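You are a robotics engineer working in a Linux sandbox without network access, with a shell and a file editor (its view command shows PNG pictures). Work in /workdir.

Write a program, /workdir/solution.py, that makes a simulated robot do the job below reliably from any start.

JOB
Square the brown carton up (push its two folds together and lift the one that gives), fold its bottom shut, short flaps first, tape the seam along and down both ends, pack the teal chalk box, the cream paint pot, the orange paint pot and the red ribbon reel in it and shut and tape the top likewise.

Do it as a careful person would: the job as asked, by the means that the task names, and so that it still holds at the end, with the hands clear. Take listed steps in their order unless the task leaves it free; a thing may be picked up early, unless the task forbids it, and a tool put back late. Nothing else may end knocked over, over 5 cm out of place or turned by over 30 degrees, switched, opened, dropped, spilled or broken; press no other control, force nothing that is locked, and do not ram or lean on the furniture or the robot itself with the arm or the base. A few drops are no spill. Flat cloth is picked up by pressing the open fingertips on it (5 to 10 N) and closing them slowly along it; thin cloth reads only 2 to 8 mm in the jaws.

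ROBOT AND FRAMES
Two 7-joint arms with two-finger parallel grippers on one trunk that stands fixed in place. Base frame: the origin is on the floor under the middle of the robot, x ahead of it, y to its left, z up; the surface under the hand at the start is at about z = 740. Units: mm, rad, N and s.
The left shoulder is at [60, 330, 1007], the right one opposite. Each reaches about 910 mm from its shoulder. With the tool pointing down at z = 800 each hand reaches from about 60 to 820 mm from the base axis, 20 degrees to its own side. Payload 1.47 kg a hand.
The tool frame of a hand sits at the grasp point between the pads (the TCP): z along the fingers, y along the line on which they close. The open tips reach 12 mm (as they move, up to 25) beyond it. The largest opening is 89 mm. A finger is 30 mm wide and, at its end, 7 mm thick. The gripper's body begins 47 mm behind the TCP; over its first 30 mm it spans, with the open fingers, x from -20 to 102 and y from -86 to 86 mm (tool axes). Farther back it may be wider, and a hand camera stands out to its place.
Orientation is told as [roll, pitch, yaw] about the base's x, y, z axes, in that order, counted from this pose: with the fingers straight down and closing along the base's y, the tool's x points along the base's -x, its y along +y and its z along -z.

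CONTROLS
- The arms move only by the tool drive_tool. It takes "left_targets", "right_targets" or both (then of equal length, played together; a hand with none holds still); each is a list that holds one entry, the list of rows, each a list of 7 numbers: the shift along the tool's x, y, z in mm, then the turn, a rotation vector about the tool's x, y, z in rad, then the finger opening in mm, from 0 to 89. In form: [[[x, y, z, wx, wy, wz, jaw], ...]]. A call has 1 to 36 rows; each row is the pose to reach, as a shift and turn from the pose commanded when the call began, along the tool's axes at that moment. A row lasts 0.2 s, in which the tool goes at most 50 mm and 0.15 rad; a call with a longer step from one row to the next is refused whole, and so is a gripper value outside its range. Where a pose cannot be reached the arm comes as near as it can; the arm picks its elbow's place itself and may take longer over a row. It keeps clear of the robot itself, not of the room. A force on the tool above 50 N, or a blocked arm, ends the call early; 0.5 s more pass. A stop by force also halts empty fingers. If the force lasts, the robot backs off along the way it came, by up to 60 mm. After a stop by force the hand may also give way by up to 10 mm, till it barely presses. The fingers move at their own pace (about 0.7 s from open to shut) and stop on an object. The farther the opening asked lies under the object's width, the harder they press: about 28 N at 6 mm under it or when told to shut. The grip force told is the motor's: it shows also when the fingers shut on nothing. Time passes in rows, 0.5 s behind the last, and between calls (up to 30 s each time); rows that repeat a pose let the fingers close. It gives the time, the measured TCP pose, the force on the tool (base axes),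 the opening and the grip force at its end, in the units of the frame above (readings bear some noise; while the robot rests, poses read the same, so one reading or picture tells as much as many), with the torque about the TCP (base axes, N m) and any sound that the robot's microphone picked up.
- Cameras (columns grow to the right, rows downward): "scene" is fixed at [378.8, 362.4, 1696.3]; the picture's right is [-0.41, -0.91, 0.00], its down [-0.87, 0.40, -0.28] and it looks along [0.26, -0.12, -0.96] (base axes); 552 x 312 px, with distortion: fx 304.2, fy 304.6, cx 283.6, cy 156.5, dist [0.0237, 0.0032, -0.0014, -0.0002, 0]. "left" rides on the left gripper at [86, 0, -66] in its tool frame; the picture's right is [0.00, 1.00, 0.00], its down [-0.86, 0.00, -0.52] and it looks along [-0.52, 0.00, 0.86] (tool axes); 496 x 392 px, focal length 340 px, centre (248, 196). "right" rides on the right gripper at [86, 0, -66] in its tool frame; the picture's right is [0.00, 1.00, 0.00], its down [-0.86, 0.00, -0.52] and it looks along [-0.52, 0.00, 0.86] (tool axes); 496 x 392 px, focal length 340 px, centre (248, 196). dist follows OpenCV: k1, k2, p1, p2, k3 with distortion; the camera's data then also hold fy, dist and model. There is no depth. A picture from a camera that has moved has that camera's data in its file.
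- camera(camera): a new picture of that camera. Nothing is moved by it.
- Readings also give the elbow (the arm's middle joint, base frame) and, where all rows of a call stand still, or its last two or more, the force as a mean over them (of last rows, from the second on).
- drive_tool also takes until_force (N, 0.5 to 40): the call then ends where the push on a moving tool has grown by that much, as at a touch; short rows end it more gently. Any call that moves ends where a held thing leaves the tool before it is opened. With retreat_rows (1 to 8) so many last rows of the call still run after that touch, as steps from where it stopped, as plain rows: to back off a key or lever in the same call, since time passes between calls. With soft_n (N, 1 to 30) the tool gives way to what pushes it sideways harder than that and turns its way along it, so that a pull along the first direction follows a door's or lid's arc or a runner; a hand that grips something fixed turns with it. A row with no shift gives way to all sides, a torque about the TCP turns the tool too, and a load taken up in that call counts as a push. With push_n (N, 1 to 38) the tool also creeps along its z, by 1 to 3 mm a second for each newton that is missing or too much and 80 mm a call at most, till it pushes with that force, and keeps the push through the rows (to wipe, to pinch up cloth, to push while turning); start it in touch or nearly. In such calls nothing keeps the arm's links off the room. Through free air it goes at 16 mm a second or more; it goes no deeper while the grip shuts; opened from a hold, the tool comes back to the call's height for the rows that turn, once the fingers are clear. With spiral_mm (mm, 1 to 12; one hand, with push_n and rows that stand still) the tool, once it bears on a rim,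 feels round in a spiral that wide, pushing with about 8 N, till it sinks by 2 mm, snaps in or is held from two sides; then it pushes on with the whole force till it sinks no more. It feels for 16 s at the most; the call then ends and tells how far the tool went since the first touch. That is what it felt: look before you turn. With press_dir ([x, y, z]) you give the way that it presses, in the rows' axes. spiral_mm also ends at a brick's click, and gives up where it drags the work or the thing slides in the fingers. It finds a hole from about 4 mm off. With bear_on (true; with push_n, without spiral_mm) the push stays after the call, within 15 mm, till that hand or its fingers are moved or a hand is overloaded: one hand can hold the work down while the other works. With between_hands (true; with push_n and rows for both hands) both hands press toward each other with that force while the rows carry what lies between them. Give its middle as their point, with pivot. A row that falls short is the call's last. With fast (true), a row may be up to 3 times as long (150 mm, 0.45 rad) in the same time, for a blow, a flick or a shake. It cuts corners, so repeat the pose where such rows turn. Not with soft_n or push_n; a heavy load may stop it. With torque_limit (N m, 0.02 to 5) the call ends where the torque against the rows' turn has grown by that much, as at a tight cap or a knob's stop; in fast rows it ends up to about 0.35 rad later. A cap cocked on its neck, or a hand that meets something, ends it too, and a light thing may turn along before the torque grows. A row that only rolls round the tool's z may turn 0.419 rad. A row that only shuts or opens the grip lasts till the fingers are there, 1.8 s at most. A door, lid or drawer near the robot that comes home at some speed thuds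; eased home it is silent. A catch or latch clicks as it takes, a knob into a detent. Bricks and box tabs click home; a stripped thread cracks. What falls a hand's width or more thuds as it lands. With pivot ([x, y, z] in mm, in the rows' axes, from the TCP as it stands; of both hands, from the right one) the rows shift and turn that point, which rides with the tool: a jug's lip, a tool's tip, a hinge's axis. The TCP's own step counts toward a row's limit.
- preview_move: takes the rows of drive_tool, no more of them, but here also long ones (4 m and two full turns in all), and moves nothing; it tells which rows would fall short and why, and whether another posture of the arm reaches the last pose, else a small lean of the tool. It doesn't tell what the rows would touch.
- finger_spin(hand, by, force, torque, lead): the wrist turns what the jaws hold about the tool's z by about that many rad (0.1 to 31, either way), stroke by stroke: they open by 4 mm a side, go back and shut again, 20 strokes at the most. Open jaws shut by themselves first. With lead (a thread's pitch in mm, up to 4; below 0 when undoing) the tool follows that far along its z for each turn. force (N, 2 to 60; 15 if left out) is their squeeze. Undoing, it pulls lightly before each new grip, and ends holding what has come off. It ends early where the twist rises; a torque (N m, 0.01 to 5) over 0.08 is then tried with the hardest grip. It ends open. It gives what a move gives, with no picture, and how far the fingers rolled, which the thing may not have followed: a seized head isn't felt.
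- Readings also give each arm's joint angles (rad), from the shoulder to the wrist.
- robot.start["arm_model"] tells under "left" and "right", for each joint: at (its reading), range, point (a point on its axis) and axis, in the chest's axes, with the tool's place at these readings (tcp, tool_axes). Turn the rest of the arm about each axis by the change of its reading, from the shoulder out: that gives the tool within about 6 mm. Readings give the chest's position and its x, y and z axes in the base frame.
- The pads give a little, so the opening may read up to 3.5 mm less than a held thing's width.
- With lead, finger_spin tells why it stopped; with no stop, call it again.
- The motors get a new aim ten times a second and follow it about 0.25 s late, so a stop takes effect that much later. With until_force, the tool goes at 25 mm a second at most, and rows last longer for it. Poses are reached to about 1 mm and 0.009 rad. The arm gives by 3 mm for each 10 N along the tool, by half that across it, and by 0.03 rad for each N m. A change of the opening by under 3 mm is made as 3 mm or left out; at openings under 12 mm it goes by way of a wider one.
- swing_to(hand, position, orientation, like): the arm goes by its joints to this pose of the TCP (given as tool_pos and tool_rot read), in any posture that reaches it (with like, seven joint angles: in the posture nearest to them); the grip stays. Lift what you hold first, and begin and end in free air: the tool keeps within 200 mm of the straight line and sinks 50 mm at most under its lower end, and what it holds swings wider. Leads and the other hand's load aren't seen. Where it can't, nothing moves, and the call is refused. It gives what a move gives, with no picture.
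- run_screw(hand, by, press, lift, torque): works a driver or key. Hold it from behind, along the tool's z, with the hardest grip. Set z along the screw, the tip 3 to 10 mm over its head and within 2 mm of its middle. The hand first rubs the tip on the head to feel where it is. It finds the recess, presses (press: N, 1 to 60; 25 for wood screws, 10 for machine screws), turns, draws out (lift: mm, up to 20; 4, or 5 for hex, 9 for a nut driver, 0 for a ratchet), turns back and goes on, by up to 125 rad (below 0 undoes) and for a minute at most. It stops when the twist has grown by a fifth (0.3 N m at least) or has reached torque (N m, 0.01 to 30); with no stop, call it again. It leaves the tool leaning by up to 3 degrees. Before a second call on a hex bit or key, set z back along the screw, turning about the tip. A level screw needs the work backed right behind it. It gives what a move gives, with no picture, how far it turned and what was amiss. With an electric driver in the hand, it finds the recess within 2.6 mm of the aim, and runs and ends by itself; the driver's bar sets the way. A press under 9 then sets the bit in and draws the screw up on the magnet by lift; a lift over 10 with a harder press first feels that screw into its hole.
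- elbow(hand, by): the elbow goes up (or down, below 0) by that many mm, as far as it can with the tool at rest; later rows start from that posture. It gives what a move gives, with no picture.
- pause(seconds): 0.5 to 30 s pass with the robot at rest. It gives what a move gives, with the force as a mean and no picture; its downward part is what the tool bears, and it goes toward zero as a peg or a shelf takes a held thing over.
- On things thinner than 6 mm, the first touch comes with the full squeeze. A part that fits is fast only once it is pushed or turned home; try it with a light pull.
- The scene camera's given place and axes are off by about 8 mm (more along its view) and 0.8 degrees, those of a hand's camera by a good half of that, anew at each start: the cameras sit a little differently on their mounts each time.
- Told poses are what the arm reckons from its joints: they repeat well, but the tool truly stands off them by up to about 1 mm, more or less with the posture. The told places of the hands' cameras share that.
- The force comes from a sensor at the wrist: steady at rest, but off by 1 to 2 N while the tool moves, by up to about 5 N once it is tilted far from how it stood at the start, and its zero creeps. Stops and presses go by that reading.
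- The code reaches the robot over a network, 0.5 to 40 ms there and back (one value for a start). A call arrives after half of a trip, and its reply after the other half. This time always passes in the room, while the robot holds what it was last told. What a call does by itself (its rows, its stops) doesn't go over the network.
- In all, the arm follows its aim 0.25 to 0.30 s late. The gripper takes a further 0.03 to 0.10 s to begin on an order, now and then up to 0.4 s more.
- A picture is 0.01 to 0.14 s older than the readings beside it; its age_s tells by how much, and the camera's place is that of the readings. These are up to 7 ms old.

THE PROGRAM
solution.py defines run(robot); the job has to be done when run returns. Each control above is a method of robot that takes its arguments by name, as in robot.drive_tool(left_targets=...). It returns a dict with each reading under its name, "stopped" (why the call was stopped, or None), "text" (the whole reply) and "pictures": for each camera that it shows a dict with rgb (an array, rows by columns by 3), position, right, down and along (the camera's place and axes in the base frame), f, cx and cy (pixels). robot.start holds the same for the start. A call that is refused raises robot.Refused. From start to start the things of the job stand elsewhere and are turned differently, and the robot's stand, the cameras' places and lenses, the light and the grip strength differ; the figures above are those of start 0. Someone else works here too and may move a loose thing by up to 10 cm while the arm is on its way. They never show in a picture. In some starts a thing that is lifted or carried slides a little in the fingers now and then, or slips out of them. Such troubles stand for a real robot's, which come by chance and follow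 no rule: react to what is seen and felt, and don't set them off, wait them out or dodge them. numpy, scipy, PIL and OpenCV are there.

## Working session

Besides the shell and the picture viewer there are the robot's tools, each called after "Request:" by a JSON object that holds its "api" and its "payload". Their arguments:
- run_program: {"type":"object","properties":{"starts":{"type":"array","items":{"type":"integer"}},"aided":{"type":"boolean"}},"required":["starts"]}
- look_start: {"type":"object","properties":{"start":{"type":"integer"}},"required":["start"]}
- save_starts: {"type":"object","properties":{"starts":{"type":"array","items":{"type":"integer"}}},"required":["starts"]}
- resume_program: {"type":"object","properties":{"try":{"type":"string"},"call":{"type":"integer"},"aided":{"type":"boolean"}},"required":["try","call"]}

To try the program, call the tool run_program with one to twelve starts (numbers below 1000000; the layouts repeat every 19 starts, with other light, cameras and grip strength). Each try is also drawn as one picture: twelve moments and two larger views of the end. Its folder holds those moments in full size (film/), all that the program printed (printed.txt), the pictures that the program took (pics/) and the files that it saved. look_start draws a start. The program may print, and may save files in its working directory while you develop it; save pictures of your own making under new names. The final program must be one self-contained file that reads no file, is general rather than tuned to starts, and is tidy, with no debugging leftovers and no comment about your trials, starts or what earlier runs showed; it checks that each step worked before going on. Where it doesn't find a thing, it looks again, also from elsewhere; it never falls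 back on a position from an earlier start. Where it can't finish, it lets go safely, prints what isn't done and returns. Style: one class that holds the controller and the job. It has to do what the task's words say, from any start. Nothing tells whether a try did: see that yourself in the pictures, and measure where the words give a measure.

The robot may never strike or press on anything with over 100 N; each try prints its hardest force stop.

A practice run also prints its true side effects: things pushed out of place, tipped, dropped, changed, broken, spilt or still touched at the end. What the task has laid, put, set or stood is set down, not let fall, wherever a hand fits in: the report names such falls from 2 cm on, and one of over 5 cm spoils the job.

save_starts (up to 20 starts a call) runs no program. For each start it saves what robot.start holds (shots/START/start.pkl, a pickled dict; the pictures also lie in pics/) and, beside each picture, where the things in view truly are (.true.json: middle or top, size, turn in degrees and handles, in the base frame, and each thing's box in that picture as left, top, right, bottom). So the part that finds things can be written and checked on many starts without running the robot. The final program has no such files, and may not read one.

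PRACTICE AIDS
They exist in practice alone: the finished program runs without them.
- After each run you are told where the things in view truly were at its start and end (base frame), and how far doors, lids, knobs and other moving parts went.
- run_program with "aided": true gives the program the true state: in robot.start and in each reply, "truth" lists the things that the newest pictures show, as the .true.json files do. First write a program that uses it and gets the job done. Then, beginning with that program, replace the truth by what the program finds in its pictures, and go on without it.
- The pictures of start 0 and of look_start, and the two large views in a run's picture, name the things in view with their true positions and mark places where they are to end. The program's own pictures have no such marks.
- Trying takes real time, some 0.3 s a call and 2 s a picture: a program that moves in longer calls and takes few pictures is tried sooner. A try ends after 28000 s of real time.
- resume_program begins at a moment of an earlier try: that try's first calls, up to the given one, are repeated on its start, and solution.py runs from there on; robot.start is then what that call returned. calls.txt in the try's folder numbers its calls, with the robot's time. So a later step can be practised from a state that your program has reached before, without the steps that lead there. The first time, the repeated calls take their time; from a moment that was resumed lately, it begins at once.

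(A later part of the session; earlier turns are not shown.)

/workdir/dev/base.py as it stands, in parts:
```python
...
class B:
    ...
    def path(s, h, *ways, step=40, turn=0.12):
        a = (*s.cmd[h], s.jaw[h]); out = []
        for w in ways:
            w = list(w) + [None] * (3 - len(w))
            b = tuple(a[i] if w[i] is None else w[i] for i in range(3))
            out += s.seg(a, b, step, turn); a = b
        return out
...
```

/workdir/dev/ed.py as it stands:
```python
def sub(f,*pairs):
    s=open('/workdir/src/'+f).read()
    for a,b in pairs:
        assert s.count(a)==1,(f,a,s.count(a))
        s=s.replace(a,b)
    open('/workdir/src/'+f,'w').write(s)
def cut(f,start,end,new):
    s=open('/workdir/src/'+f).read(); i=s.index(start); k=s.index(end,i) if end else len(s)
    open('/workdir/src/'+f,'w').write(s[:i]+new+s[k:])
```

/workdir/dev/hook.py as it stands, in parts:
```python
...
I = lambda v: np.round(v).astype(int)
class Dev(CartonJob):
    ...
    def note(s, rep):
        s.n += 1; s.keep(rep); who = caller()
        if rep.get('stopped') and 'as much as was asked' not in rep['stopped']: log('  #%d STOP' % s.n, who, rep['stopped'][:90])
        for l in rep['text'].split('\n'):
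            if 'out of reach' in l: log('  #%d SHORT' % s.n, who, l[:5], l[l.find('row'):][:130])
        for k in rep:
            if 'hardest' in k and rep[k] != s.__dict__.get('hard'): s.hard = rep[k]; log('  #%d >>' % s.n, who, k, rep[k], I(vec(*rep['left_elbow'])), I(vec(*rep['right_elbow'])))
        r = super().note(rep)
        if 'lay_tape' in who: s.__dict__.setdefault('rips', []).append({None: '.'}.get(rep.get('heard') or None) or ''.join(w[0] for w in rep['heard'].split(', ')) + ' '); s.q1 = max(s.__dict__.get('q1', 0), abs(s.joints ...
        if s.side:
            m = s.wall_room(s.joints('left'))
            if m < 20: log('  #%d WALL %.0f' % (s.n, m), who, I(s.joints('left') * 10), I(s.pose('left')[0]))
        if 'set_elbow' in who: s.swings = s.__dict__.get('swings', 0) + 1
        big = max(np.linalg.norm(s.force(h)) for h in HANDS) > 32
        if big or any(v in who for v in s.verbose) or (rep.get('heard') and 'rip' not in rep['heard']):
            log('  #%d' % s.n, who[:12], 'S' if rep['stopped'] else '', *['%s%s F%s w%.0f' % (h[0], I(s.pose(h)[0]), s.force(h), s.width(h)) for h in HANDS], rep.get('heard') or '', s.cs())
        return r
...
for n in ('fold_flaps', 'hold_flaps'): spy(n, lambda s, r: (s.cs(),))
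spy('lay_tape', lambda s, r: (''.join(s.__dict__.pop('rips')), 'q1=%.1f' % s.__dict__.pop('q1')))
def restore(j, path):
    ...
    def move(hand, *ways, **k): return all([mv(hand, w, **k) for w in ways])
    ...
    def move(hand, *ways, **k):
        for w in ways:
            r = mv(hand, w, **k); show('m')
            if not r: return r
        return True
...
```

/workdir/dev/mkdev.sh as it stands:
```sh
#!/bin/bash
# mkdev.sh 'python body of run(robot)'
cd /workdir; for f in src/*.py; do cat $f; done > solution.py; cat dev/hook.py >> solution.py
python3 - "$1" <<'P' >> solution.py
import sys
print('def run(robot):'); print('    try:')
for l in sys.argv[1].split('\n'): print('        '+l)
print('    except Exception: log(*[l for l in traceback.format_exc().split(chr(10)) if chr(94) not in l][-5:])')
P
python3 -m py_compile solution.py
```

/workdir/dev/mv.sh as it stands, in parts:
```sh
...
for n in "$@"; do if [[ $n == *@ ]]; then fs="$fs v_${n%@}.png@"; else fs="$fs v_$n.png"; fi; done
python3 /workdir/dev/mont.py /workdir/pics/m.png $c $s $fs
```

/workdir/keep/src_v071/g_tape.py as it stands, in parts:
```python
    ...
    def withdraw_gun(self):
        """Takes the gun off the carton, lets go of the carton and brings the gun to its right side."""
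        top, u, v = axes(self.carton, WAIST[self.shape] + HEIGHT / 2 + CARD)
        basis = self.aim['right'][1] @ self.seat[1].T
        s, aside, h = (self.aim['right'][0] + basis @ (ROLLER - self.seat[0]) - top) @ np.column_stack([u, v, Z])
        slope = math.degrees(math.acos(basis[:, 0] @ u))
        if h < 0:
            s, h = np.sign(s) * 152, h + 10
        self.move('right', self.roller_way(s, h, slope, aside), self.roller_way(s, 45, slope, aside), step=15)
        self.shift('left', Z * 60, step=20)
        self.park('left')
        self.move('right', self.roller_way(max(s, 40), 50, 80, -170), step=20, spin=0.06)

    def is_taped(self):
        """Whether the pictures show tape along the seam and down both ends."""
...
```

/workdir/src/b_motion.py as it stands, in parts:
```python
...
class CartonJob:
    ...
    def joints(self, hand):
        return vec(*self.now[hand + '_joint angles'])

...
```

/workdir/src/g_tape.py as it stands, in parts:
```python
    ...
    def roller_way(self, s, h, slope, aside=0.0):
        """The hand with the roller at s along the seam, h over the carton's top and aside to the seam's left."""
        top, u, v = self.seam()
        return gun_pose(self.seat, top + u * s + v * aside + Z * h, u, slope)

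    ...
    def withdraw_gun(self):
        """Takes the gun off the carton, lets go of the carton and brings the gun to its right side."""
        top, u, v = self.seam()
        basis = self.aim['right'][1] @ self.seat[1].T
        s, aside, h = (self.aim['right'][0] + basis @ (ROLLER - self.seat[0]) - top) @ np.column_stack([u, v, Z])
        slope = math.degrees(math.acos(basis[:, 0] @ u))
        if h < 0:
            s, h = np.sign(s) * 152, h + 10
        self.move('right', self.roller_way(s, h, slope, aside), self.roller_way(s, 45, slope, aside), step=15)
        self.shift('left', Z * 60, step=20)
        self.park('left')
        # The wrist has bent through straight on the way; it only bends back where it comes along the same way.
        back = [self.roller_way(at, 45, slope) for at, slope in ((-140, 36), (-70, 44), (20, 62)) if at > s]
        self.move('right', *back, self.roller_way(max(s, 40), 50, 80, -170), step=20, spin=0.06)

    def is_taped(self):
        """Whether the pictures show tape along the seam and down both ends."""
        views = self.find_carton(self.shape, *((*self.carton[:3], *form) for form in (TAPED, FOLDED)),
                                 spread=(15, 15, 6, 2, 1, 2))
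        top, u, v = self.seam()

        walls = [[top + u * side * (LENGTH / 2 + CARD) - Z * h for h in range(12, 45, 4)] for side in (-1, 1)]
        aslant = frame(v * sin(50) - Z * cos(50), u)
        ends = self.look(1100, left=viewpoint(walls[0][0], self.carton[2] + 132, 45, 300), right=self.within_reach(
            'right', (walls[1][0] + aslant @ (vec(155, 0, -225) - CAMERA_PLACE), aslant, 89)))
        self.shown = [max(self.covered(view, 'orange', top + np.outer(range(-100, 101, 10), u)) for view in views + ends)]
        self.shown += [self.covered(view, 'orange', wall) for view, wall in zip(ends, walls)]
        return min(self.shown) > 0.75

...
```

```bash
cd /workdir && cat > /tmp/e.py <<'E'
import sys; sys.path.insert(0,'/workdir/dev')
from ed import *
cut('g_tape.py','''        # The wrist has bent''','''    def is_taped''','''        self.move('right', self.roller_way(max(s, 40), 50, 80, -170), step=20, spin=0.06)

''')
s=open('/workdir/dev/hook.py').read()
s=s.replace("s.q1 = max(s.__dict__.get('q1', 0), abs(s.joints('right')[0]))","s.q1 = max(s.__dict__.get('q1', 0), abs(s.joints('right')[0])); s.__dict__.setdefault('qs', []).append(I(s.joints('right') * 10))")
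s=s.replace("'q1=%.1f' % s.__dict__.pop('q1')))","'q1=%.1f' % s.__dict__.pop('q1'), 'Q', *s.__dict__.pop('qs')[-18::3]))")
open('/workdir/dev/hook.py','w').write(s)
E
python3 /tmp/e.py; cp -r src keep/src_v089; dev/mkdev.sh "j=Dev(robot); j.work()"; cat dev/an.py
```

```text
import sys,glob,re
runs=sorted(glob.glob('/workdir/runs/*')); last=sys.argv[1] if len(sys.argv)>1 else runs[-1].split('/')[-1][:3]
for d in [r for r in runs if r.split('/')[-1].startswith(last)]:
    out=[]; tapes=[]; mx=0; lo=1
    try: L=open(d+'/log.txt').read().split('\n')
    except OSError: L=[]
    for l in L:
        l=re.sub(r' [a-z][BT]=(90|-?[12])\b','',l); l=re.sub(r' lW=(89|90|91)| t90|array','',l); l=re.sub(' +',' ',l).replace('find_carton','fc')
        w=l.split()
        if len(w)<2: continue
        if 'RAISED' in l or not l.startswith('#'):
            if ' snap ' in l and 'lay_tape' in l: continue
            out.append(l[:190]); continue
        k=w[1]
        if k=='check_carton': mx=max(mx,float(w[2])); continue
        if k=='is_taped': tapes.append(''.join(w[2:])); continue
        if k=='fc':
            sh=max(map(float,re.findall(r'\] \[([^\]]*)\]',l)[0].split(','))); lo=min(lo,sh)
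            if 'lying' in l and 4<float(re.findall(r'\[([^\]]*)\]',l)[0].split()[3])<76: out.append(l[:70])
            elif sh<0.56: out.append(l[:150])
            continue
        if k=='measure_seat':
            if float(re.findall(r'-?[\d.]+',l.split('[')[1])[0])<-64: out.append(l[:90])
            continue
        if k=='put_in':
            if not l.count(', 0) '): out.append(l[:120])
            continue
        if k=='survey':
            e=[abs(int(x)) for m in re.findall(r'[a-z]{3}\[([^\]]*)\]',l) for x in m.split()]
            out.append(l[:l.find(')')+1]+' err %d'%max(e or [0])); continue
        if k in('find','place_for_carton','lay_tape'): out.append(l[:90])
    print('==',d.split('/')[-1],*tapes,'belied<=%.2f share>=%.2f'%(mx,lo)); print('\n'.join(out[:int(sys.argv[2]) if len(sys.argv)>2 else 25]))
    p=open(d+'/printed.txt').read().strip()
    if p: print('PRINTED',p[-300:])
```

Request:
{"api": "run_program", "payload": {"starts": [48,49,50,51,52,53,54,55,56], "aided": true}}

```text
start 48: the program ran to its end; ended at 958 s after 394 calls; force stops 0; side effects: none; picture: runs/090_start48/film.png
truly, at the start (base frame, mm): brown carton middle [479.0, 128.0, 742.0], turned -97.0 degrees; teal chalk box middle [601.0, 408.0, 752.0], turned -135.0 degrees; brown carton inside top [437.0, 133.0, 819.0], turned -97.0 degrees; cream paint pot middle [386.0, 293.0, 767.0], turned -86.0 degrees; orange paint pot middle [404.0, 437.0, 767.0], turned 79.0 degrees; red ribbon reel middle [544.0, 308.0, 755.0], turned -84.0 degrees; brown carton back wall middle [460.0, -21.0, 751.0], turned to 178.0 degrees (shut 90.0, open 0.0); brown carton back bottom flap middle [375.0, -11.0, 751.0], turned to 0.0 degrees (shut 90.0,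 open 0.0); brown carton back top flap middle [546.0, -32.0, 751.0], turned to 0.0 degrees (shut 90.0, open 0.0); brown carton left wall middle [483.0, 162.0, 748.0], turned to 2.0 degrees (shut 90.0, open 0.0); brown carton front bottom flap middle [393.0, 138.0, 742.0], turned to -0.0 degrees (shut 90.0, open 0.0); brown carton front top flap middle [564.0, 117.0, 742.0], turned to -0.0 degrees (shut 90.0, open 0.0); brown carton left bottom flap middle [401.0, 173.0, 748.0], turned to 0.0 degrees (shut 90.0, open 0.0); brown carton left top flap middle [565.0, 152.0, 748.0], turned to 0.0 degrees (shut 90.0, open 0.0); carton leaflet middle [808.0, 72.0, 873.0], turned -89.0 degrees; red tape gun middle [619.0, -222.0, 769.0], turned 1.0 degrees
truly, at the end (base frame, mm): brown carton middle [459.0, -14.0, 790.0], turned 166.0 degrees; brown carton back top flap middle [488.0, 97.0, 838.0], turned to 90.3 degrees (shut 90.0, open 0.0); brown carton right top flap middle [407.0, 78.0, 834.0], turned to 90.0 degrees (shut 90.0, open 0.0); brown carton back wall middle [497.0, 134.0, 790.0], turned to 89.9 degrees (shut 90.0, open 0.0); brown carton right wall middle [370.0, 88.0, 790.0], turned to 90.1 degrees (shut 90.0, open 0.0); brown carton front top flap middle [468.0, 23.0, 838.0], turned to 90.2 degrees (shut 90.0, open 0.0); brown carton left top flap middle [550.0, 42.0, 834.0], turned to 90.0 degrees (shut 90.0, open 0.0); red rose pick middle [525.0, -457.0, 777.0], turned -27.0 degrees; orange pumpkin pick middle [600.0, -458.0, 782.0], turned -121.0 degrees; orange pumpkin pick middle [528.0, -530.0, 782.0], turned 20.0 degrees; red tape gun middle [624.0, -226.0, 769.0], turned 1.0 degrees
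truly, parts that move: brown carton back wall turns from 90 (shut) to 0 (open) degrees: 178 at the start, 45 to 178 on the way, 89.9 at the end; brown carton back bottom flap turns from 90 (shut) to 0 (open) degrees: 0 at the start, 0 to 90.3 on the way, 90 at the end; brown carton back top flap turns from 90 (shut) to 0 (open) degrees: 0 at the start, -0.3 to 90.3 on the way, 90.3 at the end; brown carton left wall turns from 90 (shut) to 0 (open) degrees: 2 at the start, 2 to 135 on the way, 90.1 at the end; brown carton front bottom flap turns from 90 (shut) to 0 (open) degrees: -0 at the start, -1 to 90.3 on the way, 90 at the end; brown carton front top flap turns from 90 (shut) to 0 (open) degrees: -0 at the start, -1.1 to 90.3 on the way, 90.2 at the end; brown carton left bottom flap turns from 90 (shut) to 0 (open) degrees: 0 at the start, 0 to 91.6 on the way, 89.7 at the end; brown carton left top flap turns from 90 (shut) to 0 (open) degrees: 0 at the start, 0 to 91.1 on the way, 90 at the end

start 49: the program ran to its end; ended at 2574 s after 1190 calls; force stops 0; side effects: none; picture: runs/090_start49/film.png
truly, at the start (base frame, mm): brown carton middle [635.0, 150.0, 742.0], turned -90.0 degrees; teal chalk box middle [574.0, 448.0, 752.0], turned -136.0 degrees; brown carton inside top [593.0, 150.0, 818.0], turned -90.0 degrees; cream paint pot middle [720.0, 313.0, 767.0], turned 111.0 degrees; orange paint pot middle [801.0, 269.0, 767.0], turned -42.0 degrees; red ribbon reel middle [821.0, 410.0, 755.0], turned -167.0 degrees; brown carton back bottom flap middle [549.0, 0.0, 751.0], turned to 0.0 degrees (shut 90.0, open 0.0); brown carton back wall middle [635.0, 0.0, 751.0], turned to 178.0 degrees (shut 90.0,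 open 0.0); brown carton left bottom flap middle [553.0, 185.0, 748.0], turned to 0.0 degrees (shut 90.0, open 0.0); brown carton front bottom flap middle [549.0, 150.0, 742.0], turned to 0.0 degrees (shut 90.0, open 0.0); brown carton back top flap middle [721.0, 0.0, 751.0], turned to 0.0 degrees (shut 90.0, open 0.0); brown carton left wall middle [635.0, 185.0, 748.0], turned to 2.0 degrees (shut 90.0, open 0.0); brown carton front top flap middle [721.0, 150.0, 742.0], turned to 0.0 degrees (shut 90.0, open 0.0); red tape gun middle [669.0, -246.0, 769.0], turned 10.0 degrees; brown carton left top flap middle [717.0, 185.0, 748.0], turned to 0.0 degrees (shut 90.0, open 0.0)
truly, at the end (base frame, mm): brown carton middle [544.0, 3.0, 864.0], turned -6.0 degrees; teal chalk box middle [574.0, 448.0, 752.0], turned -136.0 degrees; brown carton inside top [553.0, 79.0, 906.0], turned -6.0 degrees; cream paint pot middle [720.0, 313.0, 767.0], turned 111.0 degrees; orange paint pot middle [801.0, 269.0, 767.0], turned -42.0 degrees; red ribbon reel middle [821.0, 410.0, 755.0], turned -167.0 degrees; brown carton back bottom flap middle [558.0, 127.0, 936.0], turned to 50.7 degrees (shut 90.0, open 0.0); brown carton left bottom flap middle [479.0, 87.0, 910.0], turned to 87.0 degrees (shut 90.0, open 0.0); brown carton left wall middle [441.0, 91.0, 864.0], turned to 89.9 degrees (shut 90.0, open 0.0); brown carton back wall middle [561.0, 156.0, 864.0], turned to 90.1 degrees (shut 90.0, open 0.0); brown carton front bottom flap middle [548.0, 33.0, 936.0], turned to 50.8 degrees (shut 90.0, open 0.0); brown carton right bottom flap middle [626.0, 72.0, 910.0], turned to 87.0 degrees (shut 90.0, open 0.0); brown carton left top flap middle [441.0, 91.0, 782.0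], turned to 0.0 degrees (shut 90.0, open 0.0); brown carton back top flap middle [561.0, 156.0, 778.0], turned to 0.1 degrees (shut 90.0, open 0.0); red tape gun middle [577.0, -203.0, 767.0], turned 178.0 degrees; red rose pick middle [625.0, -457.0, 777.0], turned -27.0 degrees
truly, parts that move: brown carton back bottom flap turns from 90 (shut) to 0 (open) degrees: 0 at the start, 0 to 90.3 on the way, 50.7 at the end; brown carton back wall turns from 90 (shut) to 0 (open) degrees: 178 at the start, 45.1 to 178 on the way, 90.1 at the end; brown carton left bottom flap turns from 90 (shut) to 0 (open) degrees: 0 at the start, 0 to 91.1 on the way, 87 at the end; brown carton front bottom flap turns from 90 (shut) to 0 (open) degrees: 0 at the start, 0 to 90.3 on the way, 50.8 at the end; brown carton back top flap turns from 90 (shut) to 0 (open) degrees: 0 at the start, 0 to 1.2 on the way, 0.1 at the end; brown carton left wall turns from 90 (shut) to 0 (open) degrees: 2 at the start, 2 to 134.9 on the way, 89.9 at the end; brown carton front top flap turns from 90 (shut) to 0 (open) degrees: 0 at the start, -0.7 to 1.5 on the way, 1.2 at the end; brown carton left top flap turns from 90 (shut) to 0 (open) degrees: 0 at the start, 0 to 0 on the way, 0 at the end
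Stopped: the tape gun couldn't be brought back. Not done: taping the bottom, turning it over, packing, shutting the top, taping the top.

start 50: the program ran to its end; ended at 971 s after 405 calls; force stops 0; side effects: none; picture: runs/090_start50/film.png
truly, at the start (base frame, mm): brown carton middle [499.0, 85.0, 742.0], turned -103.0 degrees; teal chalk box middle [439.0, 304.0, 752.0], turned -133.0 degrees; brown carton inside top [458.0, 95.0, 818.0], turned -103.0 degrees; cream paint pot middle [408.0, 406.0, 767.0], turned -46.0 degrees; orange paint pot middle [663.0, 336.0, 767.0], turned -145.0 degrees; red ribbon reel middle [345.0, 239.0, 755.0], turned -87.0 degrees; brown carton back wall middle [465.0, -61.0, 751.0], turned to 178.0 degrees (shut 90.0, open 0.0); brown carton back bottom flap middle [381.0, -41.0, 751.0], turned to 0.0 degrees (shut 90.0, open 0.0); brown carton left wall middle [507.0, 119.0, 748.0], turned to 2.0 degrees (shut 90.0, open 0.0); brown carton front bottom flap middle [415.0, 105.0, 742.0], turned to 0.0 degrees (shut 90.0, open 0.0); brown carton left bottom flap middle [427.0, 138.0, 748.0], turned to 0.0 degrees (shut 90.0, open 0.0); brown carton back top flap middle [549.0, -81.0, 751.0], turned to 0.0 degrees (shut 90.0, open 0.0); brown carton front top flap middle [583.0, 65.0, 742.0], turned to 0.0 degrees (shut 90.0, open 0.0); brown carton left top flap middle [588.0, 100.0, 748.0], turned to 0.0 degrees (shut 90.0, open 0.0); carton leaflet middle [815.0, -18.0, 873.0], turned -87.0 degrees; red tape gun middle [501.0, -317.0, 769.0], turned 23.0 degrees
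truly, at the end (base frame, mm): brown carton middle [454.0, -17.0, 790.0], turned 167.0 degrees; brown carton back top flap middle [480.0, 96.0, 838.0], turned to 90.3 degrees (shut 90.0, open 0.0); brown carton right top flap middle [400.0, 75.0, 834.0], turned to 90.0 degrees (shut 90.0, open 0.0); brown carton back wall middle [489.0, 133.0, 790.0], turned to 90.2 degrees (shut 90.0, open 0.0); brown carton right wall middle [363.0, 84.0, 790.0], turned to 89.8 degrees (shut 90.0, open 0.0); brown carton front top flap middle [463.0, 20.0, 838.0], turned to 90.2 degrees (shut 90.0, open 0.0); red tape gun middle [504.0, -324.0, 769.0], turned 22.0 degrees; brown carton left top flap middle [543.0, 41.0, 834.0], turned to 90.0 degrees (shut 90.0, open 0.0); red rose pick middle [475.0, -507.0, 777.0], turned -27.0 degrees; orange pumpkin pick middle [550.0, -508.0, 782.0], turned -121.0 degrees; orange pumpkin pick middle [478.0, -580.0, 782.0], turned 20.0 degrees; yellow taper candle middle [622.0, -508.0, 807.0], turned -90.0 degrees
truly, parts that move: brown carton back wall turns from 90 (shut) to 0 (open) degrees: 178 at the start, 45.1 to 178 on the way, 90.2 at the end; brown carton back bottom flap turns from 90 (shut) to 0 (open) degrees: 0 at the start, 0 to 90.3 on the way, 90 at the end; brown carton left wall turns from 90 (shut) to 0 (open) degrees: 2 at the start, 2 to 134.9 on the way, 89.8 at the end; brown carton front bottom flap turns from 90 (shut) to 0 (open) degrees: 0 at the start, -1.5 to 90.3 on the way, 90 at the end; brown carton left bottom flap turns from 90 (shut) to 0 (open) degrees: 0 at the start, 0 to 91.7 on the way, 89.7 at the end; brown carton back top flap turns from 90 (shut) to 0 (open) degrees: 0 at the start, -0.2 to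 90.3 on the way, 90.3 at the end; brown carton front top flap turns from 90 (shut) to 0 (open) degrees: 0 at the start, -2.3 to 90.3 on the way, 90.2 at the end; brown carton left top flap turns from 90 (shut) to 0 (open) degrees: 0 at the start, 0 to 91.5 on the way, 90 at the end

start 51: the program ran to its end; ended at 1054 s after 439 calls; force stops 0; side effects: none; picture: runs/090_start51/film.png
truly, at the start (base frame, mm): brown carton middle [403.0, 96.0, 742.0], turned -93.0 degrees; teal chalk box middle [439.0, 274.0, 752.0], turned 166.0 degrees; brown carton inside top [361.0, 98.0, 818.0], turned -93.0 degrees; cream paint pot middle [393.0, 383.0, 767.0], turned -48.0 degrees; orange paint pot middle [291.0, 385.0, 767.0], turned 25.0 degrees; red ribbon reel middle [642.0, 326.0, 755.0], turned -141.0 degrees; brown carton back top flap middle [481.0, -58.0, 751.0], turned to 0.0 degrees (shut 90.0, open 0.0); brown carton front top flap middle [489.0, 92.0, 742.0], turned to 0.0 degrees (shut 90.0, open 0.0); brown carton left top flap middle [487.0, 127.0, 748.0], turned to 0.0 degrees (shut 90.0, open 0.0); brown carton back wall middle [395.0, -53.0, 751.0], turned to 178.0 degrees (shut 90.0, open 0.0); brown carton left wall middle [405.0, 131.0, 748.0], turned to 2.0 degrees (shut 90.0, open 0.0); carton leaflet middle [766.0, -31.0, 873.0], turned -90.0 degrees; brown carton back bottom flap middle [308.0, -49.0, 751.0], turned to 0.0 degrees (shut 90.0, open 0.0); brown carton front bottom flap middle [316.0, 101.0, 742.0], turned to 0.0 degrees (shut 90.0, open 0.0); brown carton left bottom flap middle [322.0, 136.0, 748.0], turned to 0.0 degrees (shut 90.0, open 0.0); red tape gun middle [449.0, -345.0, 769.0], turned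 4.0 degrees
truly, at the end (base frame, mm): brown carton middle [424.0, -14.0, 790.0], turned 166.0 degrees; brown carton back top flap middle [452.0, 98.0, 838.0], turned to 90.3 degrees (shut 90.0, open 0.0); brown carton right top flap middle [371.0, 78.0, 834.0], turned to 90.0 degrees (shut 90.0, open 0.0); brown carton back wall middle [461.0, 135.0, 790.0], turned to 90.3 degrees (shut 90.0, open 0.0); red tape gun middle [450.0, -345.0, 769.0], turned 3.0 degrees; brown carton front top flap middle [433.0, 23.0, 838.0], turned to 90.2 degrees (shut 90.0, open 0.0); brown carton right wall middle [334.0, 87.0, 790.0], turned to 89.7 degrees (shut 90.0, open 0.0); brown carton left top flap middle [514.0, 42.0, 834.0], turned to 90.0 degrees (shut 90.0, open 0.0); red rose pick middle [425.0, -507.0, 777.0], turned -27.0 degrees; orange pumpkin pick middle [500.0, -508.0, 782.0], turned -121.0 degrees; yellow taper candle middle [572.0, -508.0, 807.0], turned -90.0 degrees; orange pumpkin pick middle [428.0, -580.0, 782.0], turned 20.0 degrees; green hydrangea pick middle [500.0, -580.0, 783.0], turned 67.0 degrees
truly, parts that move: brown carton back top flap turns from 90 (shut) to 0 (open) degrees: 0 at the start, -0.1 to 90.3 on the way, 90.3 at the end; brown carton front top flap turns from 90 (shut) to 0 (open) degrees: 0 at the start, -1 to 90.3 on the way, 90.2 at the end; brown carton left top flap turns from 90 (shut) to 0 (open) degrees: 0 at the start, 0 to 92.1 on the way, 90 at the end; brown carton back wall turns from 90 (shut) to 0 (open) degrees: 178 at the start, 45.2 to 178 on the way, 90.3 at the end; brown carton left wall turns from 90 (shut) to 0 (open) degrees: 2 at the start, 2 to 134.8 on the way, 89.7 at the end; brown carton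 back bottom flap turns from 90 (shut) to 0 (open) degrees: 0 at the start, 0 to 90.3 on the way, 90 at the end; brown carton front bottom flap turns from 90 (shut) to 0 (open) degrees: 0 at the start, 0 to 90.3 on the way, 90 at the end; brown carton left bottom flap turns from 90 (shut) to 0 (open) degrees: 0 at the start, 0 to 91.2 on the way, 89.7 at the end

start 52: the program ran to its end; ended at 1021 s after 432 calls; force stops 0; side effects: none; picture: runs/090_start52/film.png
truly, at the start (base frame, mm): brown carton middle [396.0, 70.0, 742.0], turned -58.0 degrees; teal chalk box middle [463.0, 308.0, 752.0], turned 37.0 degrees; brown carton inside top [361.0, 48.0, 818.0], turned -58.0 degrees; cream paint pot middle [397.0, 430.0, 767.0], turned 81.0 degrees; orange paint pot middle [563.0, 365.0, 767.0], turned 0.0 degrees; red ribbon reel middle [356.0, 345.0, 755.0], turned 35.0 degrees; brown carton back wall middle [476.0, -56.0, 751.0], turned to 178.0 degrees (shut 90.0, open 0.0); brown carton back top flap middle [549.0, -10.0, 751.0], turned to 0.0 degrees (shut 90.0, open 0.0); brown carton front top flap middle [470.0, 116.0, 742.0], turned to 0.0 degrees (shut 90.0, open 0.0); brown carton left wall middle [378.0, 100.0, 748.0], turned to 2.0 degrees (shut 90.0, open 0.0); brown carton left top flap middle [448.0, 144.0, 748.0], turned to 0.0 degrees (shut 90.0, open 0.0); brown carton back bottom flap middle [403.0, -102.0, 751.0], turned to 0.0 degrees (shut 90.0, open 0.0); brown carton front bottom flap middle [323.0, 24.0, 742.0], turned to 0.0 degrees (shut 90.0, open 0.0); brown carton left bottom flap middle [308.0, 56.0, 748.0], turned to 0.0 degrees (shut 90.0, open 0.0); carton leaflet middle [769.0, -57.0,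 873.0], turned -91.0 degrees; red tape gun middle [482.0, -296.0, 769.0], turned 31.0 degrees
truly, at the end (base frame, mm): brown carton middle [423.0, 1.0, 790.0], turned 166.0 degrees; brown carton back top flap middle [452.0, 113.0, 838.0], turned to 90.3 degrees (shut 90.0, open 0.0); brown carton right top flap middle [371.0, 93.0, 834.0], turned to 90.0 degrees (shut 90.0, open 0.0); brown carton back wall middle [462.0, 150.0, 790.0], turned to 90.0 degrees (shut 90.0, open 0.0); brown carton front top flap middle [433.0, 38.0, 838.0], turned to 90.2 degrees (shut 90.0, open 0.0); red tape gun middle [482.0, -297.0, 769.0], turned 30.0 degrees; brown carton left top flap middle [514.0, 57.0, 834.0], turned to 90.0 degrees (shut 90.0, open 0.0); brown carton right wall middle [334.0, 103.0, 790.0], turned to 90.0 degrees (shut 90.0, open 0.0); red rose pick middle [425.0, -507.0, 777.0], turned -27.0 degrees; orange pumpkin pick middle [500.0, -508.0, 782.0], turned -121.0 degrees; yellow taper candle middle [572.0, -508.0, 807.0], turned -90.0 degrees; orange pumpkin pick middle [428.0, -580.0, 782.0], turned 20.0 degrees; green hydrangea pick middle [500.0, -580.0, 783.0], turned 67.0 degrees
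truly, parts that move: brown carton back wall turns from 90 (shut) to 0 (open) degrees: 178 at the start, 45 to 178 on the way, 90 at the end; brown carton back top flap turns from 90 (shut) to 0 (open) degrees: 0 at the start, -0.5 to 90.3 on the way, 90.3 at the end; brown carton front top flap turns from 90 (shut) to 0 (open) degrees: 0 at the start, -1.6 to 90.3 on the way, 90.2 at the end; brown carton left wall turns from 90 (shut) to 0 (open) degrees: 2 at the start, 2 to 135 on the way, 90 at the end; brown carton left top flap turns from 90 (shut) to 0 (open) degrees: 0 at the start, 0 to 91.3 on the way, 90 at the end; brown carton back bottom flap turns from 90 (shut) to 0 (open) degrees: 0 at the start, 0 to 90.3 on the way, 90 at the end; brown carton front bottom flap turns from 90 (shut) to 0 (open) degrees: 0 at the start, -0.6 to 90.3 on the way, 90 at the end; brown carton left bottom flap turns from 90 (shut) to 0 (open) degrees: 0 at the start, 0 to 91.7 on the way, 89.7 at the end

start 53: the program ran to its end; ended at 1003 s after 421 calls; force stops 0; side effects: none; picture: runs/090_start53/film.png
truly, at the start (base frame, mm): teal chalk box middle [396.0, 341.0, 752.0], turned 107.0 degrees; brown carton inside top [517.0, 187.0, 818.0], turned -110.0 degrees; cream paint pot middle [457.0, 469.0, 767.0], turned 103.0 degrees; orange paint pot middle [552.0, 428.0, 767.0], turned 108.0 degrees; red ribbon reel middle [724.0, 413.0, 755.0], turned -141.0 degrees; brown carton back bottom flap middle [425.0, 61.0, 751.0], turned to 0.0 degrees (shut 90.0, open 0.0); brown carton back wall middle [506.0, 32.0, 751.0], turned to 178.0 degrees (shut 90.0, open 0.0); brown carton front bottom flap middle [476.0, 202.0, 742.0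], turned to 0.0 degrees (shut 90.0, open 0.0); brown carton left bottom flap middle [491.0, 234.0, 748.0], turned to 0.0 degrees (shut 90.0, open 0.0); brown carton back top flap middle [587.0, 3.0, 751.0], turned to 0.0 degrees (shut 90.0, open 0.0); brown carton left wall middle [569.0, 206.0, 748.0], turned to 2.0 degrees (shut 90.0, open 0.0); brown carton front top flap middle [638.0, 144.0, 742.0], turned to 0.0 degrees (shut 90.0, open 0.0); brown carton left top flap middle [646.0, 178.0, 748.0], turned to 0.0 degrees (shut 90.0, open 0.0)
truly, at the end (base frame, mm): brown carton middle [499.0, -31.0, 790.0], turned 166.0 degrees; brown carton right top flap middle [446.0, 61.0, 834.0], turned to 90.0 degrees (shut 90.0, open 0.0); brown carton back top flap middle [527.0, 81.0, 838.0], turned to 90.3 degrees (shut 90.0, open 0.0); brown carton right wall middle [409.0, 70.0, 790.0], turned to 89.9 degrees (shut 90.0, open 0.0); brown carton back wall middle [536.0, 118.0, 790.0], turned to 90.1 degrees (shut 90.0, open 0.0); red rose pick middle [475.0, -457.0, 777.0], turned -27.0 degrees; brown carton front top flap middle [508.0, 6.0, 838.0], turned to 90.2 degrees (shut 90.0, open 0.0); orange pumpkin pick middle [550.0, -458.0, 782.0], turned -121.0 degrees; orange pumpkin pick middle [478.0, -530.0, 782.0], turned 20.0 degrees; red tape gun middle [601.0, -235.0, 769.0], turned 5.0 degrees; yellow taper candle middle [622.0, -458.0, 807.0], turned -90.0 degrees; green hydrangea pick middle [550.0, -530.0, 783.0], turned 67.0 degrees
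truly, parts that move: brown carton back bottom flap turns from 90 (shut) to 0 (open) degrees: 0 at the start, 0 to 90.3 on the way, 90 at the end; brown carton back wall turns from 90 (shut) to 0 (open) degrees: 178 at the start, 45 to 178 on the way, 90.1 at the end; brown carton front bottom flap turns from 90 (shut) to 0 (open) degrees: 0 at the start, -1.5 to 90.3 on the way, 90 at the end; brown carton left bottom flap turns from 90 (shut) to 0 (open) degrees: 0 at the start, 0 to 91.9 on the way, 89.7 at the end; brown carton back top flap turns from 90 (shut) to 0 (open) degrees: 0 at the start, 0 to 90.3 on the way, 90.3 at the end; brown carton left wall turns from 90 (shut) to 0 (open) degrees: 2 at the start, 2 to 135 on the way, 89.9 at the end; brown carton front top flap turns from 90 (shut) to 0 (open) degrees: 0 at the start, -2.1 to 90.3 on the way, 90.2 at the end; brown carton left top flap turns from 90 (shut) to 0 (open) degrees: 0 at the start, 0 to 90.8 on the way, 90 at the end

start 54: the program ran to its end; ended at 1583 s after 707 calls; force stops 0; side effects: none; picture: runs/090_start54/film.png
truly, at the start (base frame, mm): brown carton middle [485.0, 150.0, 742.0], turned -90.0 degrees; teal chalk box middle [566.0, 488.0, 752.0], turned -26.0 degrees; brown carton inside top [443.0, 150.0, 818.0], turned -90.0 degrees; cream paint pot middle [349.0, 390.0, 767.0], turned -175.0 degrees; orange paint pot middle [674.0, 435.0, 767.0], turned -33.0 degrees; red ribbon reel middle [712.0, 340.0, 755.0], turned -7.0 degrees; brown carton back wall middle [485.0, 0.0, 751.0], turned to 178.0 degrees (shut 90.0, open 0.0); brown carton back bottom flap middle [399.0, 0.0, 751.0], turned to 0.0 degrees (shut 90.0, open 0.0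); brown carton back top flap middle [571.0, 0.0, 751.0], turned to 0.0 degrees (shut 90.0, open 0.0); brown carton front bottom flap middle [399.0, 150.0, 742.0], turned to 0.0 degrees (shut 90.0, open 0.0); brown carton left wall middle [485.0, 185.0, 748.0], turned to 2.0 degrees (shut 90.0, open 0.0); brown carton left bottom flap middle [403.0, 185.0, 748.0], turned to 0.0 degrees (shut 90.0, open 0.0); brown carton front top flap middle [571.0, 150.0, 742.0], turned to 0.0 degrees (shut 90.0, open 0.0); brown carton left top flap middle [567.0, 185.0, 748.0], turned to 0.0 degrees (shut 90.0, open 0.0); red tape gun middle [519.0, -246.0, 769.0], turned 10.0 degrees; carton leaflet middle [824.0, 75.0, 873.0], turned -90.0 degrees
truly, at the end (base frame, mm): brown carton middle [469.0, -17.0, 790.0], turned 166.0 degrees; brown carton right top flap middle [416.0, 75.0, 834.0], turned to 90.0 degrees (shut 90.0, open 0.0); brown carton back top flap middle [497.0, 95.0, 838.0], turned to 90.3 degrees (shut 90.0, open 0.0); brown carton back wall middle [506.0, 132.0, 790.0], turned to 90.2 degrees (shut 90.0, open 0.0); brown carton right wall middle [379.0, 84.0, 790.0], turned to 89.8 degrees (shut 90.0, open 0.0); brown carton front top flap middle [479.0, 20.0, 838.0], turned to 90.2 degrees (shut 90.0, open 0.0); red rose pick middle [475.0, -457.0, 777.0], turned -27.0 degrees; red tape gun middle [518.0, -252.0, 769.0], turned 10.0 degrees; brown carton left top flap middle [559.0, 40.0, 834.0], turned to 90.0 degrees (shut 90.0, open 0.0); orange pumpkin pick middle [550.0, -458.0, 782.0], turned -121.0 degrees; orange pumpkin pick middle [478.0, -530.0, 782.0], turned 20.0 degrees; yellow taper candle middle [622.0, -458.0, 807.0], turned -90.0 degrees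; green hydrangea pick middle [550.0, -530.0, 783.0], turned 67.0 degrees
truly, parts that move: brown carton back wall turns from 90 (shut) to 0 (open) degrees: 178 at the start, 45 to 178 on the way, 90.2 at the end; brown carton back bottom flap turns from 90 (shut) to 0 (open) degrees: 0 at the start, 0 to 90.3 on the way, 90 at the end; brown carton back top flap turns from 90 (shut) to 0 (open) degrees: 0 at the start, -0.6 to 90.3 on the way, 90.3 at the end; brown carton front bottom flap turns from 90 (shut) to 0 (open) degrees: 0 at the start, -1.5 to 90.3 on the way, 90 at the end; brown carton left wall turns from 90 (shut) to 0 (open) degrees: 2 at the start, 2 to 135 on the way, 89.8 at the end; brown carton left bottom flap turns from 90 (shut) to 0 (open) degrees: 0 at the start, 0 to 90.6 on the way, 89.7 at the end; brown carton front top flap turns from 90 (shut) to 0 (open) degrees: 0 at the start, -2.2 to 90.3 on the way, 90.2 at the end; brown carton left top flap turns from 90 (shut) to 0 (open) degrees: 0 at the start, 0 to 90.8 on the way, 90 at the end

start 55: the program ran to its end; ended at 1006 s after 411 calls; force stops 0; side effects: none; picture: runs/090_start55/film.png
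truly, at the start (base frame, mm): brown carton middle [622.0, 97.0, 742.0], turned -91.0 degrees; teal chalk box middle [451.0, 262.0, 752.0], turned 90.0 degrees; brown carton inside top [580.0, 98.0, 819.0], turned -91.0 degrees; cream paint pot middle [804.0, 307.0, 767.0], turned -110.0 degrees; orange paint pot middle [450.0, 367.0, 767.0], turned 104.0 degrees; red ribbon reel middle [635.0, 312.0, 755.0], turned -96.0 degrees; brown carton back bottom flap middle [532.0, -51.0, 751.0], turned to 0.0 degrees (shut 90.0, open 0.0); brown carton back wall middle [618.0, -53.0, 751.0], turned to 178.0 degrees (shut 90.0, open 0.0); brown carton front bottom flap middle [535.0, 99.0, 742.0], turned to -0.0 degrees (shut 90.0, open 0.0); brown carton left bottom flap middle [540.0, 134.0, 748.0], turned to 0.0 degrees (shut 90.0, open 0.0); red tape gun middle [619.0, -274.0, 769.0], turned 17.0 degrees; brown carton back top flap middle [704.0, -55.0, 751.0], turned to 0.0 degrees (shut 90.0, open 0.0); brown carton left wall middle [623.0, 132.0, 748.0], turned to 2.0 degrees (shut 90.0, open 0.0); brown carton front top flap middle [708.0, 95.0, 742.0], turned to -0.0 degrees (shut 90.0, open 0.0); brown carton left top flap middle [705.0, 130.0, 748.0], turned to 0.0 degrees (shut 90.0, open 0.0)
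truly, at the end (base frame, mm): brown carton middle [495.0, -31.0, 790.0], turned 166.0 degrees; brown carton right top flap middle [442.0, 62.0, 834.0], turned to 90.0 degrees (shut 90.0, open 0.0); brown carton back top flap middle [523.0, 81.0, 838.0], turned to 90.3 degrees (shut 90.0, open 0.0); brown carton right wall middle [405.0, 71.0, 790.0], turned to 89.9 degrees (shut 90.0, open 0.0); brown carton back wall middle [532.0, 118.0, 790.0], turned to 90.1 degrees (shut 90.0, open 0.0); brown carton front top flap middle [504.0, 6.0, 838.0], turned to 90.2 degrees (shut 90.0, open 0.0); brown carton left top flap middle [585.0, 25.0, 834.0], turned to 90.0 degrees (shut 90.0, open 0.0); red tape gun middle [621.0, -275.0, 769.0], turned 17.0 degrees; red rose pick middle [575.0, -507.0, 777.0], turned -27.0 degrees
truly, parts that move: brown carton back bottom flap turns from 90 (shut) to 0 (open) degrees: 0 at the start, 0 to 90.3 on the way, 90 at the end; brown carton back wall turns from 90 (shut) to 0 (open) degrees: 178 at the start, 45.7 to 178 on the way, 90.1 at the end; brown carton front bottom flap turns from 90 (shut) to 0 (open) degrees: -0 at the start, -0 to 90.3 on the way, 90 at the end; brown carton left bottom flap turns from 90 (shut) to 0 (open) degrees: 0 at the start, 0 to 91.4 on the way, 89.7 at the end; brown carton back top flap turns from 90 (shut) to 0 (open) degrees: 0 at the start, -0.3 to 90.3 on the way, 90.3 at the end; brown carton left wall turns from 90 (shut) to 0 (open) degrees: 2 at the start, 2 to 134.3 on the way, 89.9 at the end; brown carton front top flap turns from 90 (shut) to 0 (open) degrees: -0 at the start, -0.7 to 90.3 on the way, 90.2 at the end; brown carton left top flap turns from 90 (shut) to 0 (open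) degrees: 0 at the start, 0 to 90.8 on the way, 90 at the end

start 56: the program ran to its end; ended at 1088 s after 446 calls; force stops 0; side effects: none; picture: runs/090_start56/film.png
truly, at the start (base frame, mm): brown carton middle [508.0, 186.0, 742.0], turned -85.0 degrees; teal chalk box middle [629.0, 416.0, 752.0], turned -108.0 degrees; brown carton inside top [466.0, 182.0, 818.0], turned -85.0 degrees; cream paint pot middle [440.0, 359.0, 767.0], turned 104.0 degrees; orange paint pot middle [446.0, 534.0, 767.0], turned 25.0 degrees; red ribbon reel middle [528.0, 463.0, 755.0], turned -174.0 degrees; brown carton back bottom flap middle [435.0, 29.0, 751.0], turned to 0.0 degrees (shut 90.0, open 0.0); brown carton back wall middle [521.0, 36.0, 751.0], turned to 178.0 degrees (shut 90.0, open 0.0); brown carton front bottom flap middle [422.0, 178.0, 742.0], turned to 0.0 degrees (shut 90.0, open 0.0); brown carton left bottom flap middle [422.0, 213.0, 748.0], turned to 0.0 degrees (shut 90.0, open 0.0); brown carton left wall middle [505.0, 221.0, 748.0], turned to 2.0 degrees (shut 90.0, open 0.0); brown carton back top flap middle [607.0, 44.0, 751.0], turned to 0.0 degrees (shut 90.0, open 0.0); brown carton front top flap middle [594.0, 194.0, 742.0], turned to 0.0 degrees (shut 90.0, open 0.0); brown carton left top flap middle [587.0, 228.0, 748.0], turned to 0.0 degrees (shut 90.0, open 0.0); red tape gun middle [487.0, -146.0, 769.0], turned 12.0 degrees; carton leaflet middle [831.0, 104.0, 873.0], turned -91.0 degrees
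truly, at the end (base frame, mm): brown carton middle [428.0, 45.0, 790.0], turned 171.0 degrees; brown carton back top flap middle [451.0, 158.0, 838.0], turned to 90.3 degrees (shut 90.0, open 0.0); brown carton right top flap middle [369.0, 130.0, 834.0], turned to 90.0 degrees (shut 90.0, open 0.0); brown carton front top flap middle [434.0, 83.0, 838.0], turned to 90.3 degrees (shut 90.0, open 0.0); brown carton back wall middle [457.0, 196.0, 790.0], turned to 87.8 degrees (shut 90.0, open 0.0); brown carton left top flap middle [515.0, 111.0, 834.0], turned to 90.0 degrees (shut 90.0, open 0.0); brown carton right wall middle [332.0, 137.0, 790.0], turned to 92.2 degrees (shut 90.0, open 0.0); red rose pick middle [475.0, -407.0, 777.0], turned -27.0 degrees; orange pumpkin pick middle [550.0, -408.0, 782.0], turned -121.0 degrees; brown carton left wall middle [553.0, 103.0, 790.0], turned to 92.2 degrees (shut 90.0, open 0.0); red tape gun middle [490.0, -158.0, 769.0], turned 4.0 degrees; orange pumpkin pick middle [478.0, -480.0, 782.0], turned 20.0 degrees; green hydrangea pick middle [550.0, -480.0, 783.0], turned 67.0 degrees; yellow taper candle middle [622.0, -408.0, 807.0], turned -90.0 degrees; white rose pick middle [480.0, -552.0, 777.0], turned -168.0 degrees; brass candle cup middle [400.0, -535.0, 757.0], turned -90.0 degrees
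truly, parts that move: brown carton back bottom flap turns from 90 (shut) to 0 (open) degrees: 0 at the start, 0 to 90.3 on the way, 90 at the end; brown carton back wall turns from 90 (shut) to 0 (open) degrees: 178 at the start, 45.1 to 178 on the way, 87.8 at the end; brown carton front bottom flap turns from 90 (shut) to 0 (open) degrees: 0 at the start, 0 to 90.3 on the way, 90 at the end; brown carton left bottom flap turns from 90 (shut) to 0 (open) degrees: 0 at the start, 0 to 90 on the way, 89.7 at the end; brown carton left wall turns from 90 (shut) to 0 (open) degrees: 2 at the start, 2 to 134.9 on the way, 92.2 at the end; brown carton back top flap turns from 90 (shut) to 0 (open) degrees: 0 at the start, -0.2 to 90.3 on the way, 90.3 at the end; brown carton front top flap turns from 90 (shut) to 0 (open) degrees: 0 at the start, -0.9 to 90.3 on the way, 90.3 at the end; brown carton left top flap turns from 90 (shut) to 0 (open) degrees: 0 at the start, 0 to 91.3 on the way, 90 at the end
```

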